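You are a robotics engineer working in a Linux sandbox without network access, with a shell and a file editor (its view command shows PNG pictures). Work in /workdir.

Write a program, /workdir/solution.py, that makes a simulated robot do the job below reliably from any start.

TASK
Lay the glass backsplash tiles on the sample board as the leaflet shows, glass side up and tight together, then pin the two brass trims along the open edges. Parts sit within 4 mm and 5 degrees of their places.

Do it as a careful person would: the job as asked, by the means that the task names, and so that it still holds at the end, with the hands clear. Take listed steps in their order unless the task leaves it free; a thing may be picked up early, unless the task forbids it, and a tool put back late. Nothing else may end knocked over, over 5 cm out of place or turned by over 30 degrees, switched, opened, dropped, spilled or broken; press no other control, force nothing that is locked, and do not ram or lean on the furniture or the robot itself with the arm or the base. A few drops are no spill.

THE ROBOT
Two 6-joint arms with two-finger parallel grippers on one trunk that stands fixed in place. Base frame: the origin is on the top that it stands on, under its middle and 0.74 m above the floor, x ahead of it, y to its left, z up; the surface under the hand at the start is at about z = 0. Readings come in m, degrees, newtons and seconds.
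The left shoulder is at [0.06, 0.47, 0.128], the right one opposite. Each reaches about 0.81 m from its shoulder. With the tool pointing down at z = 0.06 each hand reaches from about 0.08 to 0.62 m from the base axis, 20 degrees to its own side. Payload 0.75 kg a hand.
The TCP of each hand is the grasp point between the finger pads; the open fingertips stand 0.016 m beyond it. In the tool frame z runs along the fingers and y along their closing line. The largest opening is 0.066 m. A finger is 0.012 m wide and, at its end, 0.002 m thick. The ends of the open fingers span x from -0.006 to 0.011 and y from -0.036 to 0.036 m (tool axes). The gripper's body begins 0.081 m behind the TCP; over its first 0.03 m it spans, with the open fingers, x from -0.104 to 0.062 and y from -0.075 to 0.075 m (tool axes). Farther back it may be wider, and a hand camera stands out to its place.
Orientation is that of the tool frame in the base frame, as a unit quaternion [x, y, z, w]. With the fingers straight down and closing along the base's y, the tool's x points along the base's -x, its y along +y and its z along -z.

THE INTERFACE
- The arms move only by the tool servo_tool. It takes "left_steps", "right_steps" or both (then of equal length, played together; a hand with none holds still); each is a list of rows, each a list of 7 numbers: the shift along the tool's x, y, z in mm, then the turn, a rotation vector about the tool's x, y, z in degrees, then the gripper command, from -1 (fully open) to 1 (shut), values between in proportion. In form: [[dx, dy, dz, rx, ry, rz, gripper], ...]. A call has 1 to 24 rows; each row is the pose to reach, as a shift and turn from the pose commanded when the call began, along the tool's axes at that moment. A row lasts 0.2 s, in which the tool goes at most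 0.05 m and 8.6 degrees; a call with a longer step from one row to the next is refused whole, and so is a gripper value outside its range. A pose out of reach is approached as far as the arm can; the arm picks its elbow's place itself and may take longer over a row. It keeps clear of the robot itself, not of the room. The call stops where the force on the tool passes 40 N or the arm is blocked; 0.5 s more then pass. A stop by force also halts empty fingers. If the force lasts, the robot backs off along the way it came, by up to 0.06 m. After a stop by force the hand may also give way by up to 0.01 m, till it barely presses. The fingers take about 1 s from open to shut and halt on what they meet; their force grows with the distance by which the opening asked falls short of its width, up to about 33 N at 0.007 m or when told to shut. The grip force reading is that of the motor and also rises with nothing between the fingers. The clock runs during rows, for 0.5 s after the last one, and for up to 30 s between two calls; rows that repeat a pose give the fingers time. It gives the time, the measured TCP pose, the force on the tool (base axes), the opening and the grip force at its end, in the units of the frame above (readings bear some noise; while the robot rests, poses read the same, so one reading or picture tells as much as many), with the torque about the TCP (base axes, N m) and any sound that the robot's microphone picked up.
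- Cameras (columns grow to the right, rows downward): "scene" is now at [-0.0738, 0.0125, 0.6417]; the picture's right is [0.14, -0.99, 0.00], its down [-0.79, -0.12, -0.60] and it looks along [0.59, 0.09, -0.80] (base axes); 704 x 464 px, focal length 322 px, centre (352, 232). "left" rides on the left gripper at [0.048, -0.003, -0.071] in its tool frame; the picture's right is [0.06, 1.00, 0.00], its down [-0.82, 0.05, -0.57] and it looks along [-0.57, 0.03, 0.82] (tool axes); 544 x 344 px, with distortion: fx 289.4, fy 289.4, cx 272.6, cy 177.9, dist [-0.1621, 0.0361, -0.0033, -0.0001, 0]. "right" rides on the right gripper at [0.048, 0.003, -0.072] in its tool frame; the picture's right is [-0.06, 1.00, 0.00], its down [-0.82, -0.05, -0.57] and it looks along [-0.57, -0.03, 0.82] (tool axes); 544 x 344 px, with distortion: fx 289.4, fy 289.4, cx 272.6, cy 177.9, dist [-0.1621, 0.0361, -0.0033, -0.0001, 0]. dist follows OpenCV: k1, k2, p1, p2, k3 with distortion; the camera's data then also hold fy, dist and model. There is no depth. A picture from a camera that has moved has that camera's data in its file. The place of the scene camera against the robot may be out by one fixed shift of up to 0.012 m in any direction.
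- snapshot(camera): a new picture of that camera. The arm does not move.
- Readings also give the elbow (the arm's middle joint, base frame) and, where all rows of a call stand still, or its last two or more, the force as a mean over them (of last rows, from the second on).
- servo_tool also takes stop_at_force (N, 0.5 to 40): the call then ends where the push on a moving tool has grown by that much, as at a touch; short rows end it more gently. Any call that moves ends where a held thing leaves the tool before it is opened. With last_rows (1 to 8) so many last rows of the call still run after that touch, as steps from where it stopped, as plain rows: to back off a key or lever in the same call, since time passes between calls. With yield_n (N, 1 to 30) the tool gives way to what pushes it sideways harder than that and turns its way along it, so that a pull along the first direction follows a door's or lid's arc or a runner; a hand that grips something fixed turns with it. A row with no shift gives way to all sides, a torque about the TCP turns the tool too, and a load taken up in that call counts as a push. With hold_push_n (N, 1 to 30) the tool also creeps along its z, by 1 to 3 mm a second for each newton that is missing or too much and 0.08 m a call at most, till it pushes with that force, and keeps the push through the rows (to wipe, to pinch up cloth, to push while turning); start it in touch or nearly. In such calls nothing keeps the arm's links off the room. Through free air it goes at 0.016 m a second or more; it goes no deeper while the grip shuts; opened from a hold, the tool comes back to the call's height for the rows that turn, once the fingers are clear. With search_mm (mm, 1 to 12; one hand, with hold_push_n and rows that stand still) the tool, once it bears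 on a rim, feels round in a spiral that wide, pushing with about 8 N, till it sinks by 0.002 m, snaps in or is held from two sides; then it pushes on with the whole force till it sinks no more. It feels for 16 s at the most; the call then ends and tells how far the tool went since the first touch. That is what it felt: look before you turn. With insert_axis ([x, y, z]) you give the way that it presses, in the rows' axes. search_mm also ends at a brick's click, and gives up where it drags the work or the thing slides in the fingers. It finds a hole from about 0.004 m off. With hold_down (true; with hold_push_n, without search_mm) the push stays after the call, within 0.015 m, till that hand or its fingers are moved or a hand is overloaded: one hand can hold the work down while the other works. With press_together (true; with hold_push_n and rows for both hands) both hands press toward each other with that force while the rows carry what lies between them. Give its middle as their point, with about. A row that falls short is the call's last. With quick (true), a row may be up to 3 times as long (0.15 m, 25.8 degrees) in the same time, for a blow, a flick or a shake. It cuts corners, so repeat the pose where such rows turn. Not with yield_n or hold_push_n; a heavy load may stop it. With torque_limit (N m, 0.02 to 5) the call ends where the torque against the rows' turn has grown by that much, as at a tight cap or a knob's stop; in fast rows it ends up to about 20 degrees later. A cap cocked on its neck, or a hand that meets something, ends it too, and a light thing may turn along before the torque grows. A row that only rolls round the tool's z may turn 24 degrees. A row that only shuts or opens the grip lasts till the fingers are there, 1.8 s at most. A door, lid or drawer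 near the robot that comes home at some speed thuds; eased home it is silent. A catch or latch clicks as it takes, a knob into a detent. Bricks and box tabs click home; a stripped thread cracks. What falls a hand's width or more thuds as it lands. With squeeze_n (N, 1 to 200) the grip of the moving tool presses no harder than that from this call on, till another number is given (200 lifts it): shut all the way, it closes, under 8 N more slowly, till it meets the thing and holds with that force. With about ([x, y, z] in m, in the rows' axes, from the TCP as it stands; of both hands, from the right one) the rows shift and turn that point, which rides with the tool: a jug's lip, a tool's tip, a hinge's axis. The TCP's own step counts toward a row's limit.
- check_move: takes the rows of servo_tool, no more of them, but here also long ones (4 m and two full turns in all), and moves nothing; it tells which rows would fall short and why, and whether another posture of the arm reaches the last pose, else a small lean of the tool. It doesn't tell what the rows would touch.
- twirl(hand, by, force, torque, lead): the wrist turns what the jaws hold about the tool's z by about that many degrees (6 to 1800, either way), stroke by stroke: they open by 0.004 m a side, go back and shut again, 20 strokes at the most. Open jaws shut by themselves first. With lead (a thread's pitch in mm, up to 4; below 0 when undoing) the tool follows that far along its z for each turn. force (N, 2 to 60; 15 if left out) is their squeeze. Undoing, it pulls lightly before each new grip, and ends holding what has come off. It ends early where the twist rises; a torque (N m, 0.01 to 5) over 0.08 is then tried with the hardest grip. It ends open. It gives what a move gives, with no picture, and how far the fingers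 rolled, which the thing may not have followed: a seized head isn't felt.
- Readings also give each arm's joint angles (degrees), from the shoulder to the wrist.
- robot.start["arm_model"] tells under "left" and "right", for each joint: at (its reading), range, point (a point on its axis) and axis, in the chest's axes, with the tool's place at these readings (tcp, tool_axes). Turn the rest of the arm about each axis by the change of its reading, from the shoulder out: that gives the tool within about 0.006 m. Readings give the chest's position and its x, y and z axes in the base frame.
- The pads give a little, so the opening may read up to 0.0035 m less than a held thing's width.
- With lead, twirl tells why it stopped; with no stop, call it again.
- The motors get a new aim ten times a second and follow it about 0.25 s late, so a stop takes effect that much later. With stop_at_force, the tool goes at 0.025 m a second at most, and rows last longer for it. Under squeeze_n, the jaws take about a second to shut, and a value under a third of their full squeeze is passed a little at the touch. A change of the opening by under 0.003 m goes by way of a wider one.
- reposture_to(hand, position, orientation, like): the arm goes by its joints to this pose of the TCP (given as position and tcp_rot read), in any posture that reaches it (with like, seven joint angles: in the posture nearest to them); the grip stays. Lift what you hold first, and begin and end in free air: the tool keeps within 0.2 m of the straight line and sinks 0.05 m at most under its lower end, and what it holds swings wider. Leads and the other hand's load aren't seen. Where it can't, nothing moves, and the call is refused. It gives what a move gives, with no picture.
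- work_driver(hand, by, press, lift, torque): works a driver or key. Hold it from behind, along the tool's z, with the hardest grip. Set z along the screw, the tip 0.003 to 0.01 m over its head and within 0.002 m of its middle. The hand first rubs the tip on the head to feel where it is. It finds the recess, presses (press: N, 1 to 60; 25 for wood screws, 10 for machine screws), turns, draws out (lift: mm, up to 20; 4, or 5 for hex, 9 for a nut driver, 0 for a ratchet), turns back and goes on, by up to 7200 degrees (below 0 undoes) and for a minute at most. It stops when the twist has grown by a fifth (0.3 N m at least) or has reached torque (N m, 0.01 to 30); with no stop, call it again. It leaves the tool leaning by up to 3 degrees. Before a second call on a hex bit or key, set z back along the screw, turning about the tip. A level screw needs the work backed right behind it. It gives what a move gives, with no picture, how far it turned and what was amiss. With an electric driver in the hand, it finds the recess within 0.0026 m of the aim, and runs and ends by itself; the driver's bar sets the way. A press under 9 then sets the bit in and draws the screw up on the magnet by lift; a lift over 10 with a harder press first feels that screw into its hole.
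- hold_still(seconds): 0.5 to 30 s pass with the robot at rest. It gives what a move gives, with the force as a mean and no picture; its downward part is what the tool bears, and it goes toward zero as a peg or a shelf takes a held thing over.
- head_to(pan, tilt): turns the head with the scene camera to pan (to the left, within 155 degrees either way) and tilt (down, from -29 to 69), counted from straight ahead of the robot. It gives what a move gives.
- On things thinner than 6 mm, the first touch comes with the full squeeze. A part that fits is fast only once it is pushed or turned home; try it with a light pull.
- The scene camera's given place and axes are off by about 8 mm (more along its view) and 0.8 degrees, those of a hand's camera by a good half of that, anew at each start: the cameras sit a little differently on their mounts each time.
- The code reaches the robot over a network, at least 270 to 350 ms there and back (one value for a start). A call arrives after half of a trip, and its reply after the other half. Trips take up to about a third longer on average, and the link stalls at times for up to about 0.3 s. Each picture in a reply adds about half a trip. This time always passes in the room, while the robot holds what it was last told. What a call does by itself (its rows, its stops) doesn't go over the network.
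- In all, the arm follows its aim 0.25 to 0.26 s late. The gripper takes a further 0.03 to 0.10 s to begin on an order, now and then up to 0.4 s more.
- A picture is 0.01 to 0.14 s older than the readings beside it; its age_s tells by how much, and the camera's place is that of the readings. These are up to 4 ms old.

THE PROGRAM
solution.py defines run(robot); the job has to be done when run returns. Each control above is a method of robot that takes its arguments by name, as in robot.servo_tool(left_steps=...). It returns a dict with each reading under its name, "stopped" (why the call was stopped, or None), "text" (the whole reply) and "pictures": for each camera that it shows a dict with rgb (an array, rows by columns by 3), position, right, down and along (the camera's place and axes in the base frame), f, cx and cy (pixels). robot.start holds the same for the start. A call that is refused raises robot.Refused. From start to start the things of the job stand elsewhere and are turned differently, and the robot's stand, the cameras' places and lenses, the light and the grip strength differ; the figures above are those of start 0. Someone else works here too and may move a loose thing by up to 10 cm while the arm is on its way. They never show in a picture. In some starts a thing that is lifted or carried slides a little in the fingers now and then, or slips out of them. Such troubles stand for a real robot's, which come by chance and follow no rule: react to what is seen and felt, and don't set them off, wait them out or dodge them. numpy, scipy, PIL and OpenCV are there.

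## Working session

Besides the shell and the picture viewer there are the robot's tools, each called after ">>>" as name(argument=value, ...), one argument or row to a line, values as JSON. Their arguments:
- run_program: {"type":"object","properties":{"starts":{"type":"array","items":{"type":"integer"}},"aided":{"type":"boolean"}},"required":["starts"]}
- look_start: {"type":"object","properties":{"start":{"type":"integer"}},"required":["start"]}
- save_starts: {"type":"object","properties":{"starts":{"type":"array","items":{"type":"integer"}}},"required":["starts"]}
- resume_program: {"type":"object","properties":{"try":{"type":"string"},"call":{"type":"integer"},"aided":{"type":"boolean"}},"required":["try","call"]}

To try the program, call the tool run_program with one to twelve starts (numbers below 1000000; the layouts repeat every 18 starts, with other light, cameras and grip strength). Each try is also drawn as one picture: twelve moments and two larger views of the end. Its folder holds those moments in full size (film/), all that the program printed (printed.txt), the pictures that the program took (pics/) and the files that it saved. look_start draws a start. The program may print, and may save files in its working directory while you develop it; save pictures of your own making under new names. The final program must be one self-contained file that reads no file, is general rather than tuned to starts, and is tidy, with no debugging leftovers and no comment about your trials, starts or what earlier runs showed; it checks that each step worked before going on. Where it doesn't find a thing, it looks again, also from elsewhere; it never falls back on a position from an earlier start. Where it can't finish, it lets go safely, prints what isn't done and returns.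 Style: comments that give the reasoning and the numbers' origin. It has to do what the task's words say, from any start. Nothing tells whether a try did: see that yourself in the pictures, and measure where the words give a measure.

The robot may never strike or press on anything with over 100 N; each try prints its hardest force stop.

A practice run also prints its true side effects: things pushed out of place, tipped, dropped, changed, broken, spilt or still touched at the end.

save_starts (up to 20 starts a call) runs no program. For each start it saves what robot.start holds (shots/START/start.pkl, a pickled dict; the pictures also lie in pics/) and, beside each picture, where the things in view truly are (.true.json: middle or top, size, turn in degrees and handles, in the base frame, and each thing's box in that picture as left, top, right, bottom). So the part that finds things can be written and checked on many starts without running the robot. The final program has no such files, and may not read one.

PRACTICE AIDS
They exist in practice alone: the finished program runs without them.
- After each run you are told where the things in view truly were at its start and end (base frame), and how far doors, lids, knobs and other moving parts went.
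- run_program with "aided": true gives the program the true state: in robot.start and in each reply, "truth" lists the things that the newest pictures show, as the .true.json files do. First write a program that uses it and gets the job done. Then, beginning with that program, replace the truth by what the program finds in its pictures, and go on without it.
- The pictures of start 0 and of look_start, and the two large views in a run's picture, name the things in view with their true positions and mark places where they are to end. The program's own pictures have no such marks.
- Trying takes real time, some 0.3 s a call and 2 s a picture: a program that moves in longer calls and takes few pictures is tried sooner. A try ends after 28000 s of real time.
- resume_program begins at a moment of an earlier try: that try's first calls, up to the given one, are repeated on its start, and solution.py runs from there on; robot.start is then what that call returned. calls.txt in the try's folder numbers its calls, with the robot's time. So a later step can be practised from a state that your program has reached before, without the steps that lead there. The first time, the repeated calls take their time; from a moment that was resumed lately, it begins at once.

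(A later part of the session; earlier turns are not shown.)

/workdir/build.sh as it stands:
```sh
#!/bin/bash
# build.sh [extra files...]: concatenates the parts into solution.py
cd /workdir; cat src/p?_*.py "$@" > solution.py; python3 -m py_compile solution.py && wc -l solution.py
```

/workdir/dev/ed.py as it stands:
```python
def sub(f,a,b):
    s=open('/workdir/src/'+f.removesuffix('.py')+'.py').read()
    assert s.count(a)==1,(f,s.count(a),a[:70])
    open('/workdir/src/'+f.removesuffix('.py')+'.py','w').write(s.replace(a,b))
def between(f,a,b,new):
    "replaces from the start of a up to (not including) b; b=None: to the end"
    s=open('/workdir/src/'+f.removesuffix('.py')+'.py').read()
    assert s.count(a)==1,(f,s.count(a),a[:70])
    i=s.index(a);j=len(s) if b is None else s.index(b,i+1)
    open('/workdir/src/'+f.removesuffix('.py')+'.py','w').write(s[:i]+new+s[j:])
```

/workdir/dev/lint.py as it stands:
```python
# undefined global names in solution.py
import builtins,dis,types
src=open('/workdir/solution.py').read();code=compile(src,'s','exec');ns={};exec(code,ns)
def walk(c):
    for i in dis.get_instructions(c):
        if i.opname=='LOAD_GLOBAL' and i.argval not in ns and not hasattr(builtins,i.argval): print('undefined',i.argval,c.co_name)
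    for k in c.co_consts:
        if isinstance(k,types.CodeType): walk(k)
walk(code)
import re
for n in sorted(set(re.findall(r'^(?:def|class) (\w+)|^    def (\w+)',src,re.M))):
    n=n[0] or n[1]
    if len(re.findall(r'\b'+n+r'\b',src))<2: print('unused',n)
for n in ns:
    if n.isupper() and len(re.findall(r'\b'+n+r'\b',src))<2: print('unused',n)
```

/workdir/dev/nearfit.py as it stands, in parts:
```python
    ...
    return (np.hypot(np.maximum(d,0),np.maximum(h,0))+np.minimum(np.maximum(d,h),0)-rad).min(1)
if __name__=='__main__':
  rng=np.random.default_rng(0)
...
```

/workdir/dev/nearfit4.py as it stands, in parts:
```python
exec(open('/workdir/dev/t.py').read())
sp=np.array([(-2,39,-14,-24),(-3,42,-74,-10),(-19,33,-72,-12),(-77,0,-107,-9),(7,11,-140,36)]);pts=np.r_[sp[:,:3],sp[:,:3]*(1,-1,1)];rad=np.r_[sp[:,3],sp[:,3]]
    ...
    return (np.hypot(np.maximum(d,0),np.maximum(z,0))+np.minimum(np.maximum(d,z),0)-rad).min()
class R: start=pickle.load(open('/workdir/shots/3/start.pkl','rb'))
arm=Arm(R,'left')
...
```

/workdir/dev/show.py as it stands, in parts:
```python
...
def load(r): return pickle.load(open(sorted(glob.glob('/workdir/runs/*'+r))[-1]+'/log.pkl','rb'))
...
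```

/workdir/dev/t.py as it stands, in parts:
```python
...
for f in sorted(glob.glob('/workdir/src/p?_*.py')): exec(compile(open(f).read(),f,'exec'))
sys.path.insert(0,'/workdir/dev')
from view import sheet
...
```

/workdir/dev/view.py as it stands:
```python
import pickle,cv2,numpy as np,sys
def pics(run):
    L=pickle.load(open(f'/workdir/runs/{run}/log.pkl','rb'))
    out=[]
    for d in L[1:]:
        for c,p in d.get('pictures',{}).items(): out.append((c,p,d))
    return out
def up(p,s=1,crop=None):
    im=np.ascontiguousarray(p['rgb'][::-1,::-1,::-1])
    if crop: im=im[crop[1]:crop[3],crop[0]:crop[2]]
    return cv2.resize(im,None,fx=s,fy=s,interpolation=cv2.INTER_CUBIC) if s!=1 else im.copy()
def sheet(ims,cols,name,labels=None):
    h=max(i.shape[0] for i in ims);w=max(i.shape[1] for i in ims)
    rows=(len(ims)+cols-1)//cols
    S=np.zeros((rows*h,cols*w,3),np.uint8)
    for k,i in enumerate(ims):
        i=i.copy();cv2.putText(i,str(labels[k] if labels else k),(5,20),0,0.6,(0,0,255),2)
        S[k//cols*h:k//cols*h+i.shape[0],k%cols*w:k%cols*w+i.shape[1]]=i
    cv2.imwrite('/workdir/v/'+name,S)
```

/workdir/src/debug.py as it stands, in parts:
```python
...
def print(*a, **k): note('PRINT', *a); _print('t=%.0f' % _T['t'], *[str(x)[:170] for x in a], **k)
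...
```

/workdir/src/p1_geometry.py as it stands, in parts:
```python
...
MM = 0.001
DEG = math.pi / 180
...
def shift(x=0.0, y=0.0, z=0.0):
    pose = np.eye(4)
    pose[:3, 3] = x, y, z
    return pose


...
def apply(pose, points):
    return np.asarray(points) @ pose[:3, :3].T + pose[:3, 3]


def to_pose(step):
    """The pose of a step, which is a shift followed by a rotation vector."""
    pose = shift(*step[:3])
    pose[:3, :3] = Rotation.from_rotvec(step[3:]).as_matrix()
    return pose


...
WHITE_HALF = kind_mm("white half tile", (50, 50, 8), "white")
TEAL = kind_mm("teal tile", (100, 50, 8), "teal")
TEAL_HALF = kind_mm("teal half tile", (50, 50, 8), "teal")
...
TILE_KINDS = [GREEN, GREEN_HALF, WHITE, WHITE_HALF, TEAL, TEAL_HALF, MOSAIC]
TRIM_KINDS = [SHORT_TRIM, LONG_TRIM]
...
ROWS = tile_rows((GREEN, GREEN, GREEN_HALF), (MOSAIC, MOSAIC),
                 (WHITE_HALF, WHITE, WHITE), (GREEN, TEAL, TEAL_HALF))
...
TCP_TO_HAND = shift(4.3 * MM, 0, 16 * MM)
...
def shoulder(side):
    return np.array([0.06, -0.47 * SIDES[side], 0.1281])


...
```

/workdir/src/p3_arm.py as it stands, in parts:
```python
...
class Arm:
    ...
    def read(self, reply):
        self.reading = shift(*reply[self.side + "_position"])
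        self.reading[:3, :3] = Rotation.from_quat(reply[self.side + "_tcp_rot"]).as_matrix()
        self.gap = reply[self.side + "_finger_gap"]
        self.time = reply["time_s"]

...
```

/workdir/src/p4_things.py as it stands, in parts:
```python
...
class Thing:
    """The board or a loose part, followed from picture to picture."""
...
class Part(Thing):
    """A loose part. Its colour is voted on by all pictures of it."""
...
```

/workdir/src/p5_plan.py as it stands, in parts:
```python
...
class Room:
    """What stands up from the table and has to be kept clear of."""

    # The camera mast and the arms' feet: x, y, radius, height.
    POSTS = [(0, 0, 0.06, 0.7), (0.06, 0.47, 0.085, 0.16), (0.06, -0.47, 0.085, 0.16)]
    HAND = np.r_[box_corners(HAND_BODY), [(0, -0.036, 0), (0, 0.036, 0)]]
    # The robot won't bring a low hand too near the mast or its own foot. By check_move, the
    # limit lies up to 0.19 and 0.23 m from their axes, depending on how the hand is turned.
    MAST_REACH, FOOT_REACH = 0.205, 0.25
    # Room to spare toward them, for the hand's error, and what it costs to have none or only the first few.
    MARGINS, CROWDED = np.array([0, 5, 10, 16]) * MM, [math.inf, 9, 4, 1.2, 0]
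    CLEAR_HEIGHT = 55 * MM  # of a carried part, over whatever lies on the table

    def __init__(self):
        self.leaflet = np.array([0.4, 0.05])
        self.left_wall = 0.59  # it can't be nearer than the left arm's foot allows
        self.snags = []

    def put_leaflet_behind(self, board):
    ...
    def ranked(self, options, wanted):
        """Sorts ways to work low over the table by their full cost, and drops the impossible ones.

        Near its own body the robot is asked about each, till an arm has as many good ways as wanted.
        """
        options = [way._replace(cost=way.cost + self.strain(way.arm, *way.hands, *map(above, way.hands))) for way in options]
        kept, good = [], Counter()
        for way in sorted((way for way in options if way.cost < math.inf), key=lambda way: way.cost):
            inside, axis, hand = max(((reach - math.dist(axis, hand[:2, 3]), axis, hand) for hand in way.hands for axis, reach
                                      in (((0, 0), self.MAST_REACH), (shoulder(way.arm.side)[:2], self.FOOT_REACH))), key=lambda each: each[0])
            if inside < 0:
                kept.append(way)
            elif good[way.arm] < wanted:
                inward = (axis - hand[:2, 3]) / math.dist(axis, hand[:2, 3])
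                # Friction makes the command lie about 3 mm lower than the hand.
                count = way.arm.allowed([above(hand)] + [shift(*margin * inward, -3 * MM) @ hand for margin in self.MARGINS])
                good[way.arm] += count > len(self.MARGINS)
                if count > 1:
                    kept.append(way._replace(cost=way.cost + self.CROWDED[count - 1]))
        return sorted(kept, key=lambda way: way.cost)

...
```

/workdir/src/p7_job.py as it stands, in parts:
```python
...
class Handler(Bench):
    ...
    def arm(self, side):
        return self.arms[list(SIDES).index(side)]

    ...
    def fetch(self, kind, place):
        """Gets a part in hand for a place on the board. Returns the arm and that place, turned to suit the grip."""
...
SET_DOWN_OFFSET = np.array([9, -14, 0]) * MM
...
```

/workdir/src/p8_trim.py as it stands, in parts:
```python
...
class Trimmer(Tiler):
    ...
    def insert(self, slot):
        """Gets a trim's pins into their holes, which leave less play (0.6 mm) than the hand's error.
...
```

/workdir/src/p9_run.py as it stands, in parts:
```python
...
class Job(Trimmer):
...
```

```bash
cd /workdir; export OMP_NUM_THREADS=1; python3 - <<'E'
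import sys; sys.path.insert(0,'/workdir/dev')
from ed import *
f='p5_plan'
sub(f,'''    # Room to spare toward them, for the hand's error, and what it costs to have none or only the first few.
    MARGINS, CROWDED = np.array([0, 5, 10, 16]) * MM, [math.inf, 9, 4, 1.2, 0]''','''    # Room to spare toward them, for the hand's error, and what it costs to have no more than that.
    MARGINS, CROWDED = np.array([0, 5, 10, 16]) * MM, [9, 4, 1.2, 0]''')
sub(f,"self.CROWDED[count - 1]","self.CROWDED[count - 2]")
E
cat > dev/tplan2.py <<'E'
exec(open('/workdir/dev/t.py').read())
sp=np.array([(-2,39,-14,-24),(-3,42,-74,-10),(-19,33,-72,-12),(-77,0,-107,-9),(7,11,-140,36)]);pts=np.r_[sp[:,:3],sp[:,:3]*(1,-1,1)];rad=np.r_[sp[:,3],sp[:,3]]
def clr(c,R,h):
    w=(apply(h,pts*MM)-(*c,0))*1e3;d=np.hypot(w[:,0],w[:,1])-R;z=w[:,2]-107
    return (np.hypot(np.maximum(d,0),np.maximum(z,0))+np.minimum(np.maximum(d,z),0)-rad).min()
class R:
    start=pickle.load(open('/workdir/shots/3/start.pkl','rb'));n=0
    def check_move(s,**k):
        s.n+=1;(key,rows),=k.items();arm=job.arm(key[:-6]);bad=[]
        for i,r in enumerate(rows):
            h=arm.command@to_pose(np.array(r[:6])*np.repeat([MM,DEG],3))@TCP_TO_HAND
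            if min(clr(shoulder(arm.side)[:2],149,h),clr((0,0),85,h))<0: bad.append(i+1)
        return dict(text='left hand would fall short: row %s (row 3: x)'%', '.join(map(str,bad)) if bad else 'every row is in reach')
class Done(Exception): pass
def pick(s,arm,part,g): print('   pick',arm.side,'lean %.0f along %.0f'%(math.asin(g[0,2])/DEG,g[0,3]*1e3),'clear %.0f'%clr(shoulder(arm.side)[:2],149,part.pose@g),'ymax',apply(part.pose@g,Room.HAND)[:,1].max().round(3));raise Done
Job.pick=pick
slots=sum(ROWS,[])
if __name__=='__main__':
  for run in ['022_start1','022_start12','022_start13','022_start8','022_start4','022_start14','022_start3']:
    S=pickle.load(open(f'/workdir/runs/{run}/saves.pkl','rb'))[1];robot=R();job=Job(robot);K={k.name:k for k in TILE_KINDS+TRIM_KINDS}
    job.board=Thing(S['board']['pose'],None);job.room.leaflet=S['leaflet'];job.room.left_wall=S['wall'];job.laid=slots[:9]
    for a,d in zip(job.arms,S['arms']): a.offsets=d['offsets']
    for d in S['loose']:
        if d['kind']=='teal tile': job.loose.append(Part(TEAL,d['pose'],None));print(run,d['pose'][:3,3]*1e3,S['wall'])
    t=time.process_time()
    try: job.fetch(TEAL,shift(*SET_DOWN_OFFSET)@slots[9].place)
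    except Done: pass
    print('   asks',robot.n,'cpu %.1f'%(time.process_time()-t))
E
timeout 300 python3 dev/tplan2.py
```

```text
022_start1 [220.05 517.15  25.52] 0.7300000000000001
   pick left lean 30 along -40 clear 11 ymax 0.701
   asks 80 cpu 3.5
022_start12 [217.06 434.08  27.79] 0.68
   pick left lean -23 along 20 clear 12 ymax 0.455
   asks 77 cpu 0.4
022_start13 [208.82 488.83  33.92] 0.68
   pick left lean 30 along 20 clear -7 ymax 0.579
   asks 80 cpu 3.1
022_start8 [195.63 399.21  27.66] 0.595
   pick left lean -23 along 40 clear 12 ymax 0.409
   asks 80 cpu 2.9
022_start4 [221.74 489.56  25.74] 0.68
   pick left lean -23 along 40 clear 6 ymax 0.494
   asks 80 cpu 2.1
022_start14 [317.18 465.78  25.01] 0.7500000000000001
   pick left lean 0 along 0 clear 73 ymax 0.579
   asks 0 cpu 0.1
022_start3 [217.25 441.44  28.68] 0.68
   pick left lean -23 along 40 clear 13 ymax 0.436
   asks 80 cpu 2.8
```

```bash
cd /workdir; sed -i '/self.probe(/d' src/p8_trim.py; sed -i '/^def _probe/,$d' src/debug.py; ./build.sh src/debug.py && python3 dev/lint.py; cp -r src old/src_024
```

```text
2339 solution.py
unused __getattr__
unused PROBE
```

>>> run_program(
  starts=[9,37,48,49,39,14,52,38,42,46,51,53],
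  aided=true,
)

```text
start 9: the program ran to its end; ended at 1157 s after 480 calls; force stops 0; side effects: none; picture: runs/024_start9/film.png
truly, at the start (base frame, m): sample board middle [0.344, 0.001, 0.017], turned 175.0 degrees; green tile middle [0.427, 0.37, 0.026], turned -79.0 degrees; green tile middle [0.349, 0.354, 0.026], turned -79.0 degrees; green half tile middle [0.373, 0.236, 0.026], turned -79.0 degrees; blue mosaic strip middle [0.288, -0.242, 0.026], turned -89.0 degrees; blue mosaic strip middle [0.343, -0.241, 0.026], turned -89.0 degrees; white half tile middle [0.294, 0.221, 0.026], turned -79.0 degrees; white tile middle [0.408, -0.237, 0.026], turned -89.0 degrees; white tile middle [0.27, 0.338, 0.026], turned -79.0 degrees; green tile middle [0.223, -0.241, 0.026], turned -89.0 degrees; teal tile middle [0.192, 0.322, 0.026], turned -79.0 degrees; teal half tile middle [0.451, 0.252, 0.026], turned -79.0 degrees; short brass trim middle [0.31, -0.344, 0.028], turned 1.0 degrees; long brass trim middle [0.34, -0.448, 0.012], turned 6.0 degrees; trim board middle [0.309, -0.294, 0.015], turned -89.0 degrees; tile board middle [0.328, 0.304, 0.011], turned -79.0 degrees
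truly, at the end (base frame, m): sample board middle [0.344, 0.001, 0.017], turned 175.0 degrees; green tile middle [0.432, 0.04, 0.024], turned -5.0 degrees; green tile middle [0.323, -0.076, 0.024], turned 175.0 degrees; green half tile middle [0.249, -0.07, 0.024], turned 175.0 degrees; blue mosaic strip middle [0.289, -0.036, 0.024], turned 175.0 degrees; blue mosaic strip middle [0.413, -0.046, 0.024], turned -5.0 degrees; white half tile middle [0.453, -0.012, 0.024], turned 175.0 degrees; white tile middle [0.28, 0.002, 0.024], turned 175.0 degrees; white tile middle [0.379, -0.006, 0.024], turned -5.0 degrees; green tile middle [0.422, -0.084, 0.024], turned 175.0 degrees; teal tile middle [0.333, 0.048, 0.024], turned -5.0 degrees; teal half tile middle [0.259, 0.054, 0.024], turned -95.0 degrees; short brass trim middle [0.222, 0.002, 0.023], turned 85.0 degrees; long brass trim middle [0.366, 0.078, 0.023], turned -5.0 degrees; tile board middle [0.328, 0.304, 0.011], turned -79.0 degrees; trim board middle [0.309, -0.294, 0.015], turned -89.0 degrees
calls 480 pics 118 sim s 1156.8 cpu 115

start 37: the program ran to its end; ended at 1249 s after 601 calls; force stops 0; side effects: none; picture: runs/024_start37/film.png
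truly, at the start (base frame, m): sample board middle [0.313, 0.116, 0.017], turned -94.0 degrees; green tile middle [0.453, 0.571, 0.026], turned -77.0 degrees; green tile middle [0.375, 0.553, 0.026], turned -77.0 degrees; green half tile middle [0.403, 0.436, 0.026], turned -77.0 degrees; blue mosaic strip middle [0.267, -0.139, 0.026], turned -92.0 degrees; blue mosaic strip middle [0.322, -0.141, 0.026], turned -92.0 degrees; white half tile middle [0.325, 0.418, 0.026], turned -77.0 degrees; white tile middle [0.387, -0.141, 0.026], turned -92.0 degrees; white tile middle [0.297, 0.535, 0.026], turned -77.0 degrees; green tile middle [0.202, -0.133, 0.026], turned -92.0 degrees; teal half tile middle [0.48, 0.455, 0.026], turned -77.0 degrees; short brass trim middle [0.283, -0.242, 0.028], turned -2.0 degrees; long brass trim middle [0.226, -0.336, 0.012], turned -179.0 degrees; trim board middle [0.285, -0.192, 0.015], turned -92.0 degrees; tile board middle [0.356, 0.502, 0.011], turned -77.0 degrees; leaflet middle [0.584, 0.095, 0.133], turned -84.0 degrees
truly, at the end (base frame, m): sample board middle [0.313, 0.116, 0.017], turned -94.0 degrees; green tile middle [0.396, 0.196, 0.024], turned 86.0 degrees; green tile middle [0.39, 0.096, 0.024], turned 86.0 degrees; green half tile middle [0.384, 0.022, 0.024], turned 176.0 degrees; blue mosaic strip middle [0.35, 0.062, 0.024], turned -94.0 degrees; blue mosaic strip middle [0.359, 0.186, 0.024], turned -94.0 degrees; white half tile middle [0.324, 0.226, 0.024], turned 176.0 degrees; white tile middle [0.312, 0.052, 0.024], turned -94.0 degrees; white tile middle [0.319, 0.152, 0.024], turned 86.0 degrees; green tile middle [0.273, 0.204, 0.024], turned -94.0 degrees; teal tile middle [0.266, 0.105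, 0.024], turned -94.0 degrees; teal half tile middle [0.261, 0.03, 0.024], turned 176.0 degrees; short brass trim middle [0.313, -0.006, 0.023], turned -4.0 degrees; long brass trim middle [0.236, 0.137, 0.023], turned 86.0 degrees; tile board middle [0.356, 0.502, 0.011], turned -77.0 degrees; trim board middle [0.285, -0.192, 0.015], turned -92.0 degrees
t=1134 Trouble: the right arm can't reach [0.2 0.1 0.1]
calls 601 pics 129 sim s 1248.8 cpu 132

start 48: the program ran to its end; ended at 1280 s after 678 calls; force stops 0; side effects: none; picture: runs/024_start48/film.png
truly, at the start (base frame, m): sample board middle [0.302, 0.106, 0.017], turned -4.0 degrees; green tile middle [0.459, 0.454, 0.026], turned -85.0 degrees; green tile middle [0.379, 0.447, 0.026], turned -85.0 degrees; green half tile middle [0.389, 0.327, 0.026], turned -85.0 degrees; blue mosaic strip middle [0.318, -0.209, 0.026], turned -93.0 degrees; blue mosaic strip middle [0.373, -0.212, 0.026], turned -93.0 degrees; white half tile middle [0.309, 0.321, 0.026], turned -85.0 degrees; white tile middle [0.438, -0.212, 0.026], turned -93.0 degrees; white tile middle [0.299, 0.44, 0.026], turned -85.0 degrees; green tile middle [0.253, -0.202, 0.026], turned -93.0 degrees; teal half tile middle [0.469, 0.334, 0.026], turned -85.0 degrees; short brass trim middle [0.332, -0.312, 0.028], turned -3.0 degrees; long brass trim middle [0.374, -0.435, 0.019], turned -144.0 degrees; trim board middle [0.335, -0.262, 0.015], turned -93.0 degrees; tile board middle [0.353, 0.4, 0.011], turned -85.0 degrees; leaflet middle [0.668, 0.071, 0.133], turned -91.0 degrees
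truly, at the end (base frame, m): sample board middle [0.302, 0.106, 0.017], turned -4.0 degrees; green tile middle [0.322, 0.183, 0.024], turned -4.0 degrees; green half tile middle [0.397, 0.177, 0.024], turned -94.0 degrees; blue mosaic strip middle [0.357, 0.143, 0.024], turned 176.0 degrees; white tile middle [0.366, 0.105, 0.024], turned 176.0 degrees; teal tile middle [0.313, 0.059, 0.024], turned 176.0 degrees; teal half tile middle [0.387, 0.054, 0.024], turned -94.0 degrees; short brass trim middle [0.424, 0.106, 0.023], turned -94.0 degrees; long brass trim middle [0.28, 0.029, 0.023], turned 176.0 degrees; tile board middle [0.353, 0.4, 0.011], turned -85.0 degrees; trim board middle [0.335, -0.262, 0.015], turned -93.0 degrees; round vase middle [0.65, -0.56, 0.095], turned 110.0 degrees; scroll arm middle [0.275, 0.338, -0.231], turned -90.0 degrees; scroll arm middle [0.175, 0.338, -0.231], turned -90.0 degrees
calls 678 pics 130 sim s 1279.7 cpu 133

start 49: the program ran to its end; ended at 1151 s after 551 calls; force stops 0; side effects: none; picture: runs/024_start49/film.png
truly, at the start (base frame, m): sample board middle [0.288, 0.045, 0.017], turned 88.0 degrees; green tile middle [0.451, 0.469, 0.026], turned -96.0 degrees; green tile middle [0.371, 0.477, 0.026], turned -96.0 degrees; green half tile middle [0.36, 0.358, 0.026], turned -96.0 degrees; blue mosaic strip middle [0.293, -0.233, 0.026], turned -81.0 degrees; blue mosaic strip middle [0.348, -0.225, 0.026], turned -81.0 degrees; white half tile middle [0.28, 0.365, 0.026], turned -96.0 degrees; white tile middle [0.412, -0.212, 0.026], turned -81.0 degrees; white tile middle [0.292, 0.485, 0.026], turned -96.0 degrees; green tile middle [0.229, -0.24, 0.026], turned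 -81.0 degrees; teal half tile middle [0.439, 0.35, 0.026], turned -96.0 degrees; short brass trim middle [0.342, -0.461, 0.012], turned 153.0 degrees; long brass trim middle [0.336, -0.38, 0.028], turned 9.0 degrees; trim board middle [0.321, -0.282, 0.015], turned -81.0 degrees; leaflet middle [0.623, 0.043, 0.133], turned -93.0 degrees; tile board middle [0.337, 0.435, 0.011], turned -96.0 degrees
truly, at the end (base frame, m): sample board middle [0.288, 0.044, 0.017], turned 88.0 degrees; green tile middle [0.331, -0.043, 0.024], turned 87.0 degrees; white half tile middle [0.28, -0.065, 0.024], turned -3.0 degrees; white tile middle [0.288, 0.109, 0.024], turned -93.0 degrees; white tile middle [0.283, 0.009, 0.024], turned 87.0 degrees; teal tile middle [0.335, 0.057, 0.024], turned -93.0 degrees; teal half tile middle [0.339, 0.132, 0.024], turned -93.0 degrees; short brass trim middle [0.284, 0.167, 0.023], turned -2.0 degrees; long brass trim middle [0.366, 0.025, 0.023], turned 87.0 degrees; tile board middle [0.337, 0.435, 0.011], turned -96.0 degrees; trim board middle [0.321, -0.281, 0.015], turned -81.0 degrees; round vase middle [0.6, -0.56, 0.095], turned 110.0 degrees; pink glass column middle [0.285, 0.465, -0.229], turned -90.0 degrees; scroll arm middle [0.225, 0.338, -0.231], turned -90.0 degrees; scroll arm middle [0.125, 0.338, -0.231], turned -90.0 degrees
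calls 551 pics 114 sim s 1151.3 cpu 115

start 39: the program ran to its end; ended at 2568 s after 1003 calls; force stops 0; side effects: none; picture: runs/024_start39/film.png
truly, at the start (base frame, m): sample board middle [0.315, 0.075, 0.017], turned -166.0 degrees; green tile middle [0.459, 0.433, 0.026], turned -93.0 degrees; green tile middle [0.379, 0.437, 0.026], turned -93.0 degrees; green half tile middle [0.373, 0.317, 0.026], turned -93.0 degrees; blue mosaic strip middle [0.369, -0.204, 0.026], turned -96.0 degrees; blue mosaic strip middle [0.424, -0.21, 0.026], turned -96.0 degrees; white half tile middle [0.293, 0.321, 0.026], turned -93.0 degrees; white tile middle [0.489, -0.214, 0.026], turned -96.0 degrees; white tile middle [0.299, 0.441, 0.026], turned -93.0 degrees; green tile middle [0.305, -0.194, 0.026], turned -96.0 degrees; teal half tile middle [0.453, 0.313, 0.026], turned -93.0 degrees; short brass trim middle [0.271, -0.303, 0.021], turned 162.0 degrees; long brass trim middle [0.332, -0.417, 0.012], turned -2.0 degrees; trim board middle [0.384, -0.258, 0.015], turned -96.0 degrees; tile board middle [0.347, 0.394, 0.011], turned -93.0 degrees; leaflet middle [0.66, 0.144, 0.133], turned -84.0 degrees
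truly, at the end (base frame, m): sample board middle [0.316, 0.075, 0.017], turned -166.0 degrees; green tile middle [0.32, -0.004, 0.024], turned 14.0 degrees; green tile middle [0.416, 0.02, 0.024], turned -166.0 degrees; green half tile middle [0.247, -0.021, 0.024], turned -76.0 degrees; blue mosaic strip middle [0.396, 0.053, 0.024], turned -166.0 degrees; blue mosaic strip middle [0.275, 0.024, 0.024], turned -166.0 degrees; white half tile middle [0.424, 0.098, 0.024], turned -76.0 degrees; white tile middle [0.254, 0.057, 0.024], turned -166.0 degrees; white tile middle [0.351, 0.08, 0.024], turned 14.0 degrees; green tile middle [0.388, 0.14, 0.024], turned -166.0 degrees; teal tile middle [0.291, 0.117, 0.024], turned 14.0 degrees; teal half tile middle [0.218, 0.099, 0.024], turned -76.0 degrees; short brass trim middle [0.199, 0.038, 0.023], turned -76.0 degrees; long brass trim middle [0.312, 0.156, 0.023], turned 13.0 degrees; tile board middle [0.347, 0.394, 0.011], turned -93.0 degrees; trim board middle [0.384, -0.258, 0.015], turned -96.0 degrees
t=170 Trouble: the left arm stopped in row 8 (left hand): the held thing left the tool; the commanded pose is now the measured one
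t=859 Trouble: no blue mosaic strip was found
t=1175 Trouble: no blue mosaic strip was found
t=2076 Trouble: the short brass trim doesn't sit in its holes
t=2187 Trouble: the long brass trim is no longer at [ 0.3 -0.4  0. ]
t=2220 Trouble: the long brass trim is no longer at [ 0.3 -0.4  0. ]
t=2282 Trouble: the long brass trim is no longer at [ 0.3 -0.4  0. ]
t=2326 Trouble: the long brass trim is no longer at [ 0.3 -0.4  0. ]
t=2377 Trouble: the long brass trim is no longer at [ 0.3 -0.4  0. ]
calls 1003 pics 297 sim s 2567.5 cpu 711

start 14: the program ran to its end; ended at 1355 s after 793 calls; force stops 0; side effects: none; picture: runs/024_start14/film.png
truly, at the start (base frame, m): sample board middle [0.251, 0.063, 0.017], turned -166.0 degrees; green tile middle [0.553, 0.454, 0.026], turned -92.0 degrees; green tile middle [0.473, 0.458, 0.026], turned -92.0 degrees; green half tile middle [0.468, 0.338, 0.026], turned -92.0 degrees; blue mosaic strip middle [0.301, -0.215, 0.026], turned -78.0 degrees; blue mosaic strip middle [0.355, -0.204, 0.026], turned -78.0 degrees; white half tile middle [0.388, 0.341, 0.026], turned -92.0 degrees; white tile middle [0.418, -0.187, 0.026], turned -78.0 degrees; white tile middle [0.393, 0.461, 0.026], turned -92.0 degrees; green tile middle [0.237, -0.227, 0.026], turned -78.0 degrees; teal tile middle [0.313, 0.465, 0.026], turned -92.0 degrees; teal half tile middle [0.548, 0.335, 0.026], turned -92.0 degrees; short brass trim middle [0.343, -0.311, 0.028], turned 12.0 degrees; long brass trim middle [0.353, -0.36, 0.028], turned 12.0 degrees; trim board middle [0.332, -0.262, 0.015], turned -78.0 degrees; tile board middle [0.441, 0.414, 0.011], turned -92.0 degrees
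truly, at the end (base frame, m): sample board middle [0.251, 0.063, 0.017], turned -166.0 degrees; green tile middle [0.323, 0.128, 0.024], turned -166.0 degrees; green tile middle [0.353, 0.008, 0.024], turned 14.0 degrees; green half tile middle [0.184, -0.034, 0.024], turned -166.0 degrees; blue mosaic strip middle [0.332, 0.041, 0.024], turned 14.0 degrees; blue mosaic strip middle [0.211, 0.011, 0.024], turned -166.0 degrees; white half tile middle [0.359, 0.086, 0.024], turned -76.0 degrees; white tile middle [0.19, 0.044, 0.024], turned -166.0 degrees; white tile middle [0.287, 0.068, 0.024], turned -166.0 degrees; green tile middle [0.256, -0.016, 0.024], turned -166.0 degrees; teal tile middle [0.226, 0.104, 0.024], turned -166.0 degrees; teal half tile middle [0.154, 0.086, 0.024], turned -166.0 degrees; short brass trim middle [0.135, 0.025, 0.023], turned 104.0 degrees; long brass trim middle [0.247, 0.144, 0.023], turned 14.0 degrees; tile board middle [0.441, 0.414, 0.011], turned -92.0 degrees; trim board middle [0.332, -0.262, 0.015], turned -78.0 degrees
t=393 Trouble: the green half tile is no longer at [0.2 0.  0. ]
calls 793 pics 123 sim s 1355.3 cpu 156

start 52: the program ran to its end; ended at 1287 s after 616 calls; force stops 0; side effects: none; picture: runs/024_start52/film.png
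truly, at the start (base frame, m): sample board middle [0.347, 0.159, 0.017], turned -86.0 degrees; green tile middle [0.438, 0.518, 0.026], turned -99.0 degrees; green tile middle [0.359, 0.531, 0.026], turned -99.0 degrees; green half tile middle [0.34, 0.412, 0.026], turned -99.0 degrees; blue mosaic strip middle [0.367, -0.136, 0.026], turned -99.0 degrees; blue mosaic strip middle [0.421, -0.144, 0.026], turned -99.0 degrees; white half tile middle [0.261, 0.425, 0.026], turned -99.0 degrees; white tile middle [0.486, -0.151, 0.026], turned -99.0 degrees; white tile middle [0.28, 0.544, 0.026], turned -99.0 degrees; green tile middle [0.303, -0.123, 0.026], turned -99.0 degrees; teal tile middle [0.201, 0.556, 0.026], turned -99.0 degrees; teal half tile middle [0.419, 0.4, 0.026], turned -99.0 degrees; short brass trim middle [0.242, -0.255, 0.02], turned 29.0 degrees; long brass trim middle [0.17, -0.029, 0.012], turned -86.0 degrees; round vase middle [0.65, -0.46, 0.095], turned 110.0 degrees; trim board middle [0.379, -0.19, 0.015], turned -99.0 degrees
truly, at the end (base frame, m): sample board middle [0.347, 0.159, 0.017], turned -86.0 degrees; green tile middle [0.418, 0.25, 0.024], turned 94.0 degrees; green tile middle [0.425, 0.151, 0.024], turned 94.0 degrees; blue mosaic strip middle [0.382, 0.235, 0.024], turned -86.0 degrees; white half tile middle [0.342, 0.27, 0.024], turned -176.0 degrees; white tile middle [0.355, 0.096, 0.024], turned -86.0 degrees; white tile middle [0.347, 0.195, 0.024], turned 94.0 degrees; green tile middle [0.294, 0.241, 0.024], turned -86.0 degrees; teal tile middle [0.302, 0.141, 0.024], turned 94.0 degrees; teal half tile middle [0.307, 0.067, 0.024], turned -176.0 degrees; short brass trim middle [0.365, 0.039, 0.023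], turned -175.0 degrees; long brass trim middle [0.266, 0.169, 0.023], turned -86.0 degrees; tile board middle [0.322, 0.491, 0.011], turned -99.0 degrees; trim board middle [0.379, -0.19, 0.015], turned -99.0 degrees; round vase middle [0.65, -0.46, 0.095], turned 110.0 degrees; scroll arm middle [0.175, 0.438, -0.231], turned -90.0 degrees
t=459 Trouble: the blue mosaic strip is no longer at [ 0.4 -0.1  0. ]
calls 616 pics 142 sim s 1287.3 cpu 135

start 38: the program ran to its end; ended at 1258 s after 520 calls; force stops 0; side effects: none; picture: runs/024_start38/film.png
truly, at the start (base frame, m): sample board middle [0.386, 0.012, 0.017], turned -91.0 degrees; green tile middle [0.438, 0.438, 0.026], turned -79.0 degrees; green half tile middle [0.462, 0.32, 0.026], turned -79.0 degrees; blue mosaic strip middle [0.333, -0.257, 0.026], turned -95.0 degrees; blue mosaic strip middle [0.388, -0.262, 0.026], turned -95.0 degrees; white half tile middle [0.383, 0.304, 0.026], turned -79.0 degrees; white tile middle [0.453, -0.265, 0.026], turned -95.0 degrees; white tile middle [0.359, 0.422, 0.026], turned -79.0 degrees; green tile middle [0.268, -0.248, 0.026], turned -95.0 degrees; teal half tile middle [0.54, 0.336, 0.026], turned -79.0 degrees; long brass trim middle [0.339, -0.41, 0.028], turned -5.0 degrees; trim board middle [0.348, -0.311, 0.015], turned -95.0 degrees; tile board middle [0.417, 0.388, 0.011], turned -79.0 degrees; leaflet middle [0.652, 0.001, 0.133], turned -94.0 degrees
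truly, at the end (base frame, m): sample board middle [0.386, 0.012, 0.017], turned -91.0 degrees; green half tile middle [0.463, -0.078, 0.024], turned -91.0 degrees; blue mosaic strip middle [0.426, -0.041, 0.024], turned -91.0 degrees; white tile middle [0.389, -0.052, 0.024], turned -91.0 degrees; teal tile middle [0.34, -0.002, 0.024], turned -91.0 degrees; teal half tile middle [0.339, -0.076, 0.024], turned 179.0 degrees; short brass trim middle [0.394, -0.11, 0.023], turned 179.0 degrees; long brass trim middle [0.308, 0.029, 0.023], turned 89.0 degrees; tile board middle [0.417, 0.388, 0.011], turned -79.0 degrees; trim board middle [0.348, -0.311, 0.015], turned -95.0 degrees; round vase middle [0.65, -0.61, 0.095], turned 110.0 degrees; scroll arm middle [0.175, 0.288, -0.231], turned -90.0 degrees
calls 520 pics 130 sim s 1257.5 cpu 135

start 42: the program ran to its end; ended at 1347 s after 556 calls; force stops 0; side effects: none; picture: runs/024_start42/film.png
truly, at the start (base frame, m): sample board middle [0.379, 0.07, 0.017], turned -6.0 degrees; green tile middle [0.495, 0.464, 0.026], turned -100.0 degrees; green tile middle [0.417, 0.478, 0.026], turned -100.0 degrees; green half tile middle [0.395, 0.36, 0.026], turned -100.0 degrees; blue mosaic strip middle [0.325, -0.239, 0.026], turned -89.0 degrees; blue mosaic strip middle [0.38, -0.238, 0.026], turned -89.0 degrees; white half tile middle [0.316, 0.375, 0.026], turned -100.0 degrees; white tile middle [0.445, -0.234, 0.026], turned -89.0 degrees; white tile middle [0.338, 0.493, 0.026], turned -100.0 degrees; green tile middle [0.26, -0.237, 0.026], turned -89.0 degrees; teal tile middle [0.259, 0.507, 0.026], turned -100.0 degrees; teal half tile middle [0.474, 0.346,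 0.026], turned -100.0 degrees; short brass trim middle [0.347, -0.341, 0.028], turned 1.0 degrees; long brass trim middle [0.384, -0.459, 0.019], turned 145.0 degrees; trim board middle [0.346, -0.291, 0.015], turned -89.0 degrees; tile board middle [0.379, 0.44, 0.011], turned -100.0 degrees
truly, at the end (base frame, m): sample board middle [0.379, 0.07, 0.017], turned -6.0 degrees; green tile middle [0.401, 0.146, 0.024], turned 174.0 degrees; green half tile middle [0.476, 0.138, 0.024], turned -96.0 degrees; blue mosaic strip middle [0.435, 0.105, 0.024], turned -6.0 degrees; white tile middle [0.443, 0.067, 0.024], turned 174.0 degrees; teal tile middle [0.389, 0.022, 0.024], turned -6.0 degrees; teal half tile middle [0.463, 0.014, 0.024], turned -6.0 degrees; short brass trim middle [0.501, 0.066, 0.023], turned -96.0 degrees; long brass trim middle [0.355, -0.007, 0.023], turned 174.0 degrees; tile board middle [0.379, 0.44, 0.011], turned -100.0 degrees; trim board middle [0.346, -0.291, 0.015], turned -89.0 degrees; round vase middle [0.65, -0.56, 0.095], turned 110.0 degrees; scroll arm middle [0.175, 0.338, -0.231], turned -90.0 degrees
calls 556 pics 135 sim s 1347.1 cpu 133

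start 46: the program ran to its end; ended at 1232 s after 519 calls; force stops 0; side effects: none; picture: runs/024_start46/film.png
truly, at the start (base frame, m): sample board middle [0.409, 0.051, 0.017], turned -86.0 degrees; green tile middle [0.453, 0.49, 0.026], turned -88.0 degrees; blue mosaic strip middle [0.35, -0.203, 0.026], turned -90.0 degrees; blue mosaic strip middle [0.405, -0.203, 0.026], turned -90.0 degrees; white half tile middle [0.379, 0.367, 0.026], turned -88.0 degrees; white tile middle [0.47, -0.2, 0.026], turned -90.0 degrees; white tile middle [0.374, 0.487, 0.026], turned -88.0 degrees; green tile middle [0.285, -0.2, 0.026], turned -90.0 degrees; teal tile middle [0.294, 0.483, 0.026], turned -88.0 degrees; teal half tile middle [0.538, 0.374, 0.026], turned -88.0 degrees; short brass trim middle [0.302, -0.393, 0.012], turned -5.0 degrees; long brass trim middle [0.195, -0.13, 0.012], turned 74.0 degrees; trim board middle [0.37, -0.255, 0.015], turned -90.0 degrees; leaflet middle [0.672, 0.045, 0.133], turned -89.0 degrees; tile board middle [0.425, 0.444, 0.011], turned -88.0 degrees
truly, at the end (base frame, m): sample board middle [0.409, 0.051, 0.017], turned -86.0 degrees; green tile middle [0.487, 0.043, 0.024], turned -86.0 degrees; green tile middle [0.48, 0.142, 0.024], turned 94.0 degrees; green half tile middle [0.493, -0.032, 0.024], turned -86.0 degrees; blue mosaic strip middle [0.444, 0.127, 0.024], turned -86.0 degrees; blue mosaic strip middle [0.453, 0.002, 0.024], turned 94.0 degrees; white half tile middle [0.404, 0.161, 0.024], turned -176.0 degrees; white tile middle [0.417, -0.012, 0.024], turned -86.0 degrees; white tile middle [0.41, 0.087, 0.024], turned 94.0 degrees; green tile middle [0.356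, 0.132, 0.024], turned -86.0 degrees; teal tile middle [0.364, 0.033, 0.024], turned 94.0 degrees; teal half tile middle [0.37, -0.041, 0.024], turned -176.0 degrees; short brass trim middle [0.427, -0.07, 0.023], turned 4.0 degrees; long brass trim middle [0.329, 0.061, 0.023], turned 94.0 degrees; tile board middle [0.425, 0.444, 0.011], turned -88.0 degrees; trim board middle [0.37, -0.255, 0.015], turned -90.0 degrees
calls 519 pics 128 sim s 1231.7 cpu 138

start 51: the program ran to its end; ended at 1251 s after 495 calls; force stops 0; side effects: none; picture: runs/024_start51/film.png
truly, at the start (base frame, m): sample board middle [0.371, 0.106, 0.017], turned 90.0 degrees; green tile middle [0.573, 0.51, 0.026], turned -90.0 degrees; green tile middle [0.493, 0.51, 0.026], turned -90.0 degrees; blue mosaic strip middle [0.373, -0.188, 0.026], turned -94.0 degrees; blue mosaic strip middle [0.428, -0.192, 0.026], turned -94.0 degrees; white half tile middle [0.413, 0.391, 0.026], turned -90.0 degrees; white tile middle [0.493, -0.194, 0.026], turned -94.0 degrees; white tile middle [0.413, 0.511, 0.026], turned -90.0 degrees; green tile middle [0.309, -0.18, 0.026], turned -94.0 degrees; teal tile middle [0.333, 0.511, 0.026], turned -90.0 degrees; teal half tile middle [0.573, 0.39, 0.026], turned -90.0 degrees; short brass trim middle [0.386, -0.291, 0.028], turned -4.0 degrees; long brass trim middle [0.408, -0.414, 0.014], turned -160.0 degrees; trim board middle [0.389, -0.242, 0.015], turned -94.0 degrees; leaflet middle [0.67, 0.11, 0.133], turned -90.0 degrees; tile board middle [0.463, 0.466, 0.011], turned -90.0 degrees
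truly, at the end (base frame, m): sample board middle [0.371, 0.106, 0.017], turned 90.0 degrees; white half tile middle [0.367, -0.004, 0.024], turned -180.0 degrees; white tile middle [0.367, 0.17, 0.024], turned -90.0 degrees; white tile middle [0.367, 0.07, 0.024], turned 90.0 degrees; green tile middle [0.417, 0.021, 0.024], turned 90.0 degrees; teal tile middle [0.417, 0.12, 0.024], turned 90.0 degrees; teal half tile middle [0.417, 0.195, 0.024], turned 90.0 degrees; short brass trim middle [0.362, 0.228, 0.023], turned -180.0 degrees; long brass trim middle [0.45, 0.09, 0.023], turned -90.0 degrees; tile board middle [0.463, 0.466, 0.011], turned -90.0 degrees; trim board middle [0.389, -0.242, 0.015], turned -94.0 degrees; round vase middle [0.65, -0.51, 0.095], turned 110.0 degrees; scroll arm middle [0.275, 0.388, -0.231], turned -90.0 degrees; scroll arm middle [0.175, 0.388, -0.231], turned -90.0 degrees
calls 495 pics 126 sim s 1250.7 cpu 122

start 53: the program ran to its end; ended at 1352 s after 632 calls; force stops 0; side effects: none; picture: runs/024_start53/film.png
truly, at the start (base frame, m): sample board middle [0.31, 0.061, 0.017], turned -16.0 degrees; green tile middle [0.546, 0.48, 0.026], turned -95.0 degrees; green half tile middle [0.456, 0.368, 0.026], turned -95.0 degrees; blue mosaic strip middle [0.347, -0.233, 0.026], turned -99.0 degrees; blue mosaic strip middle [0.401, -0.242, 0.026], turned -99.0 degrees; white half tile middle [0.376, 0.375, 0.026], turned -95.0 degrees; white tile middle [0.466, -0.248, 0.026], turned -99.0 degrees; white tile middle [0.386, 0.494, 0.026], turned -95.0 degrees; green tile middle [0.283, -0.221, 0.026], turned -99.0 degrees; teal tile middle [0.307, 0.501, 0.026], turned -95.0 degrees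; teal half tile middle [0.535, 0.361, 0.026], turned -95.0 degrees; short brass trim middle [0.351, -0.337, 0.028], turned -9.0 degrees; long brass trim middle [0.384, -0.443, 0.019], turned -154.0 degrees; trim board middle [0.359, -0.288, 0.015], turned -99.0 degrees; leaflet middle [0.669, 0.079, 0.133], turned -94.0 degrees; tile board middle [0.432, 0.445, 0.011], turned -95.0 degrees
truly, at the end (base frame, m): sample board middle [0.31, 0.061, 0.017], turned -16.0 degrees; green tile middle [0.346, 0.131, 0.024], turned 164.0 degrees; green half tile middle [0.417, 0.111, 0.024], turned -106.0 degrees; blue mosaic strip middle [0.371, 0.085, 0.024], turned -16.0 degrees; white tile middle [0.372, 0.046, 0.024], turned -16.0 degrees; teal tile middle [0.311, 0.012, 0.024], turned -16.0 degrees; teal half tile middle [0.383, -0.008, 0.024], turned -106.0 degrees; short brass trim middle [0.429, 0.035, 0.023], turned 74.0 degrees; long brass trim middle [0.273, -0.01, 0.023], turned 164.0 degrees; tile board middle [0.432, 0.445, 0.011], turned -95.0 degrees; trim board middle [0.359, -0.288, 0.015], turned -99.0 degrees; round vase middle [0.65, -0.56, 0.095], turned 110.0 degrees; scroll arm middle [0.175, 0.338, -0.231], turned -90.0 degrees
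t=185 Trouble: the left arm stopped in row 15 (left hand): the held thing left the tool; the commanded pose is now the measured one
t=1085 Trouble: the left arm stopped in row 8 (left hand): the held thing left the tool; the commanded pose is now the measured one
calls 632 pics 144 sim s 1351.5 cpu 154
```

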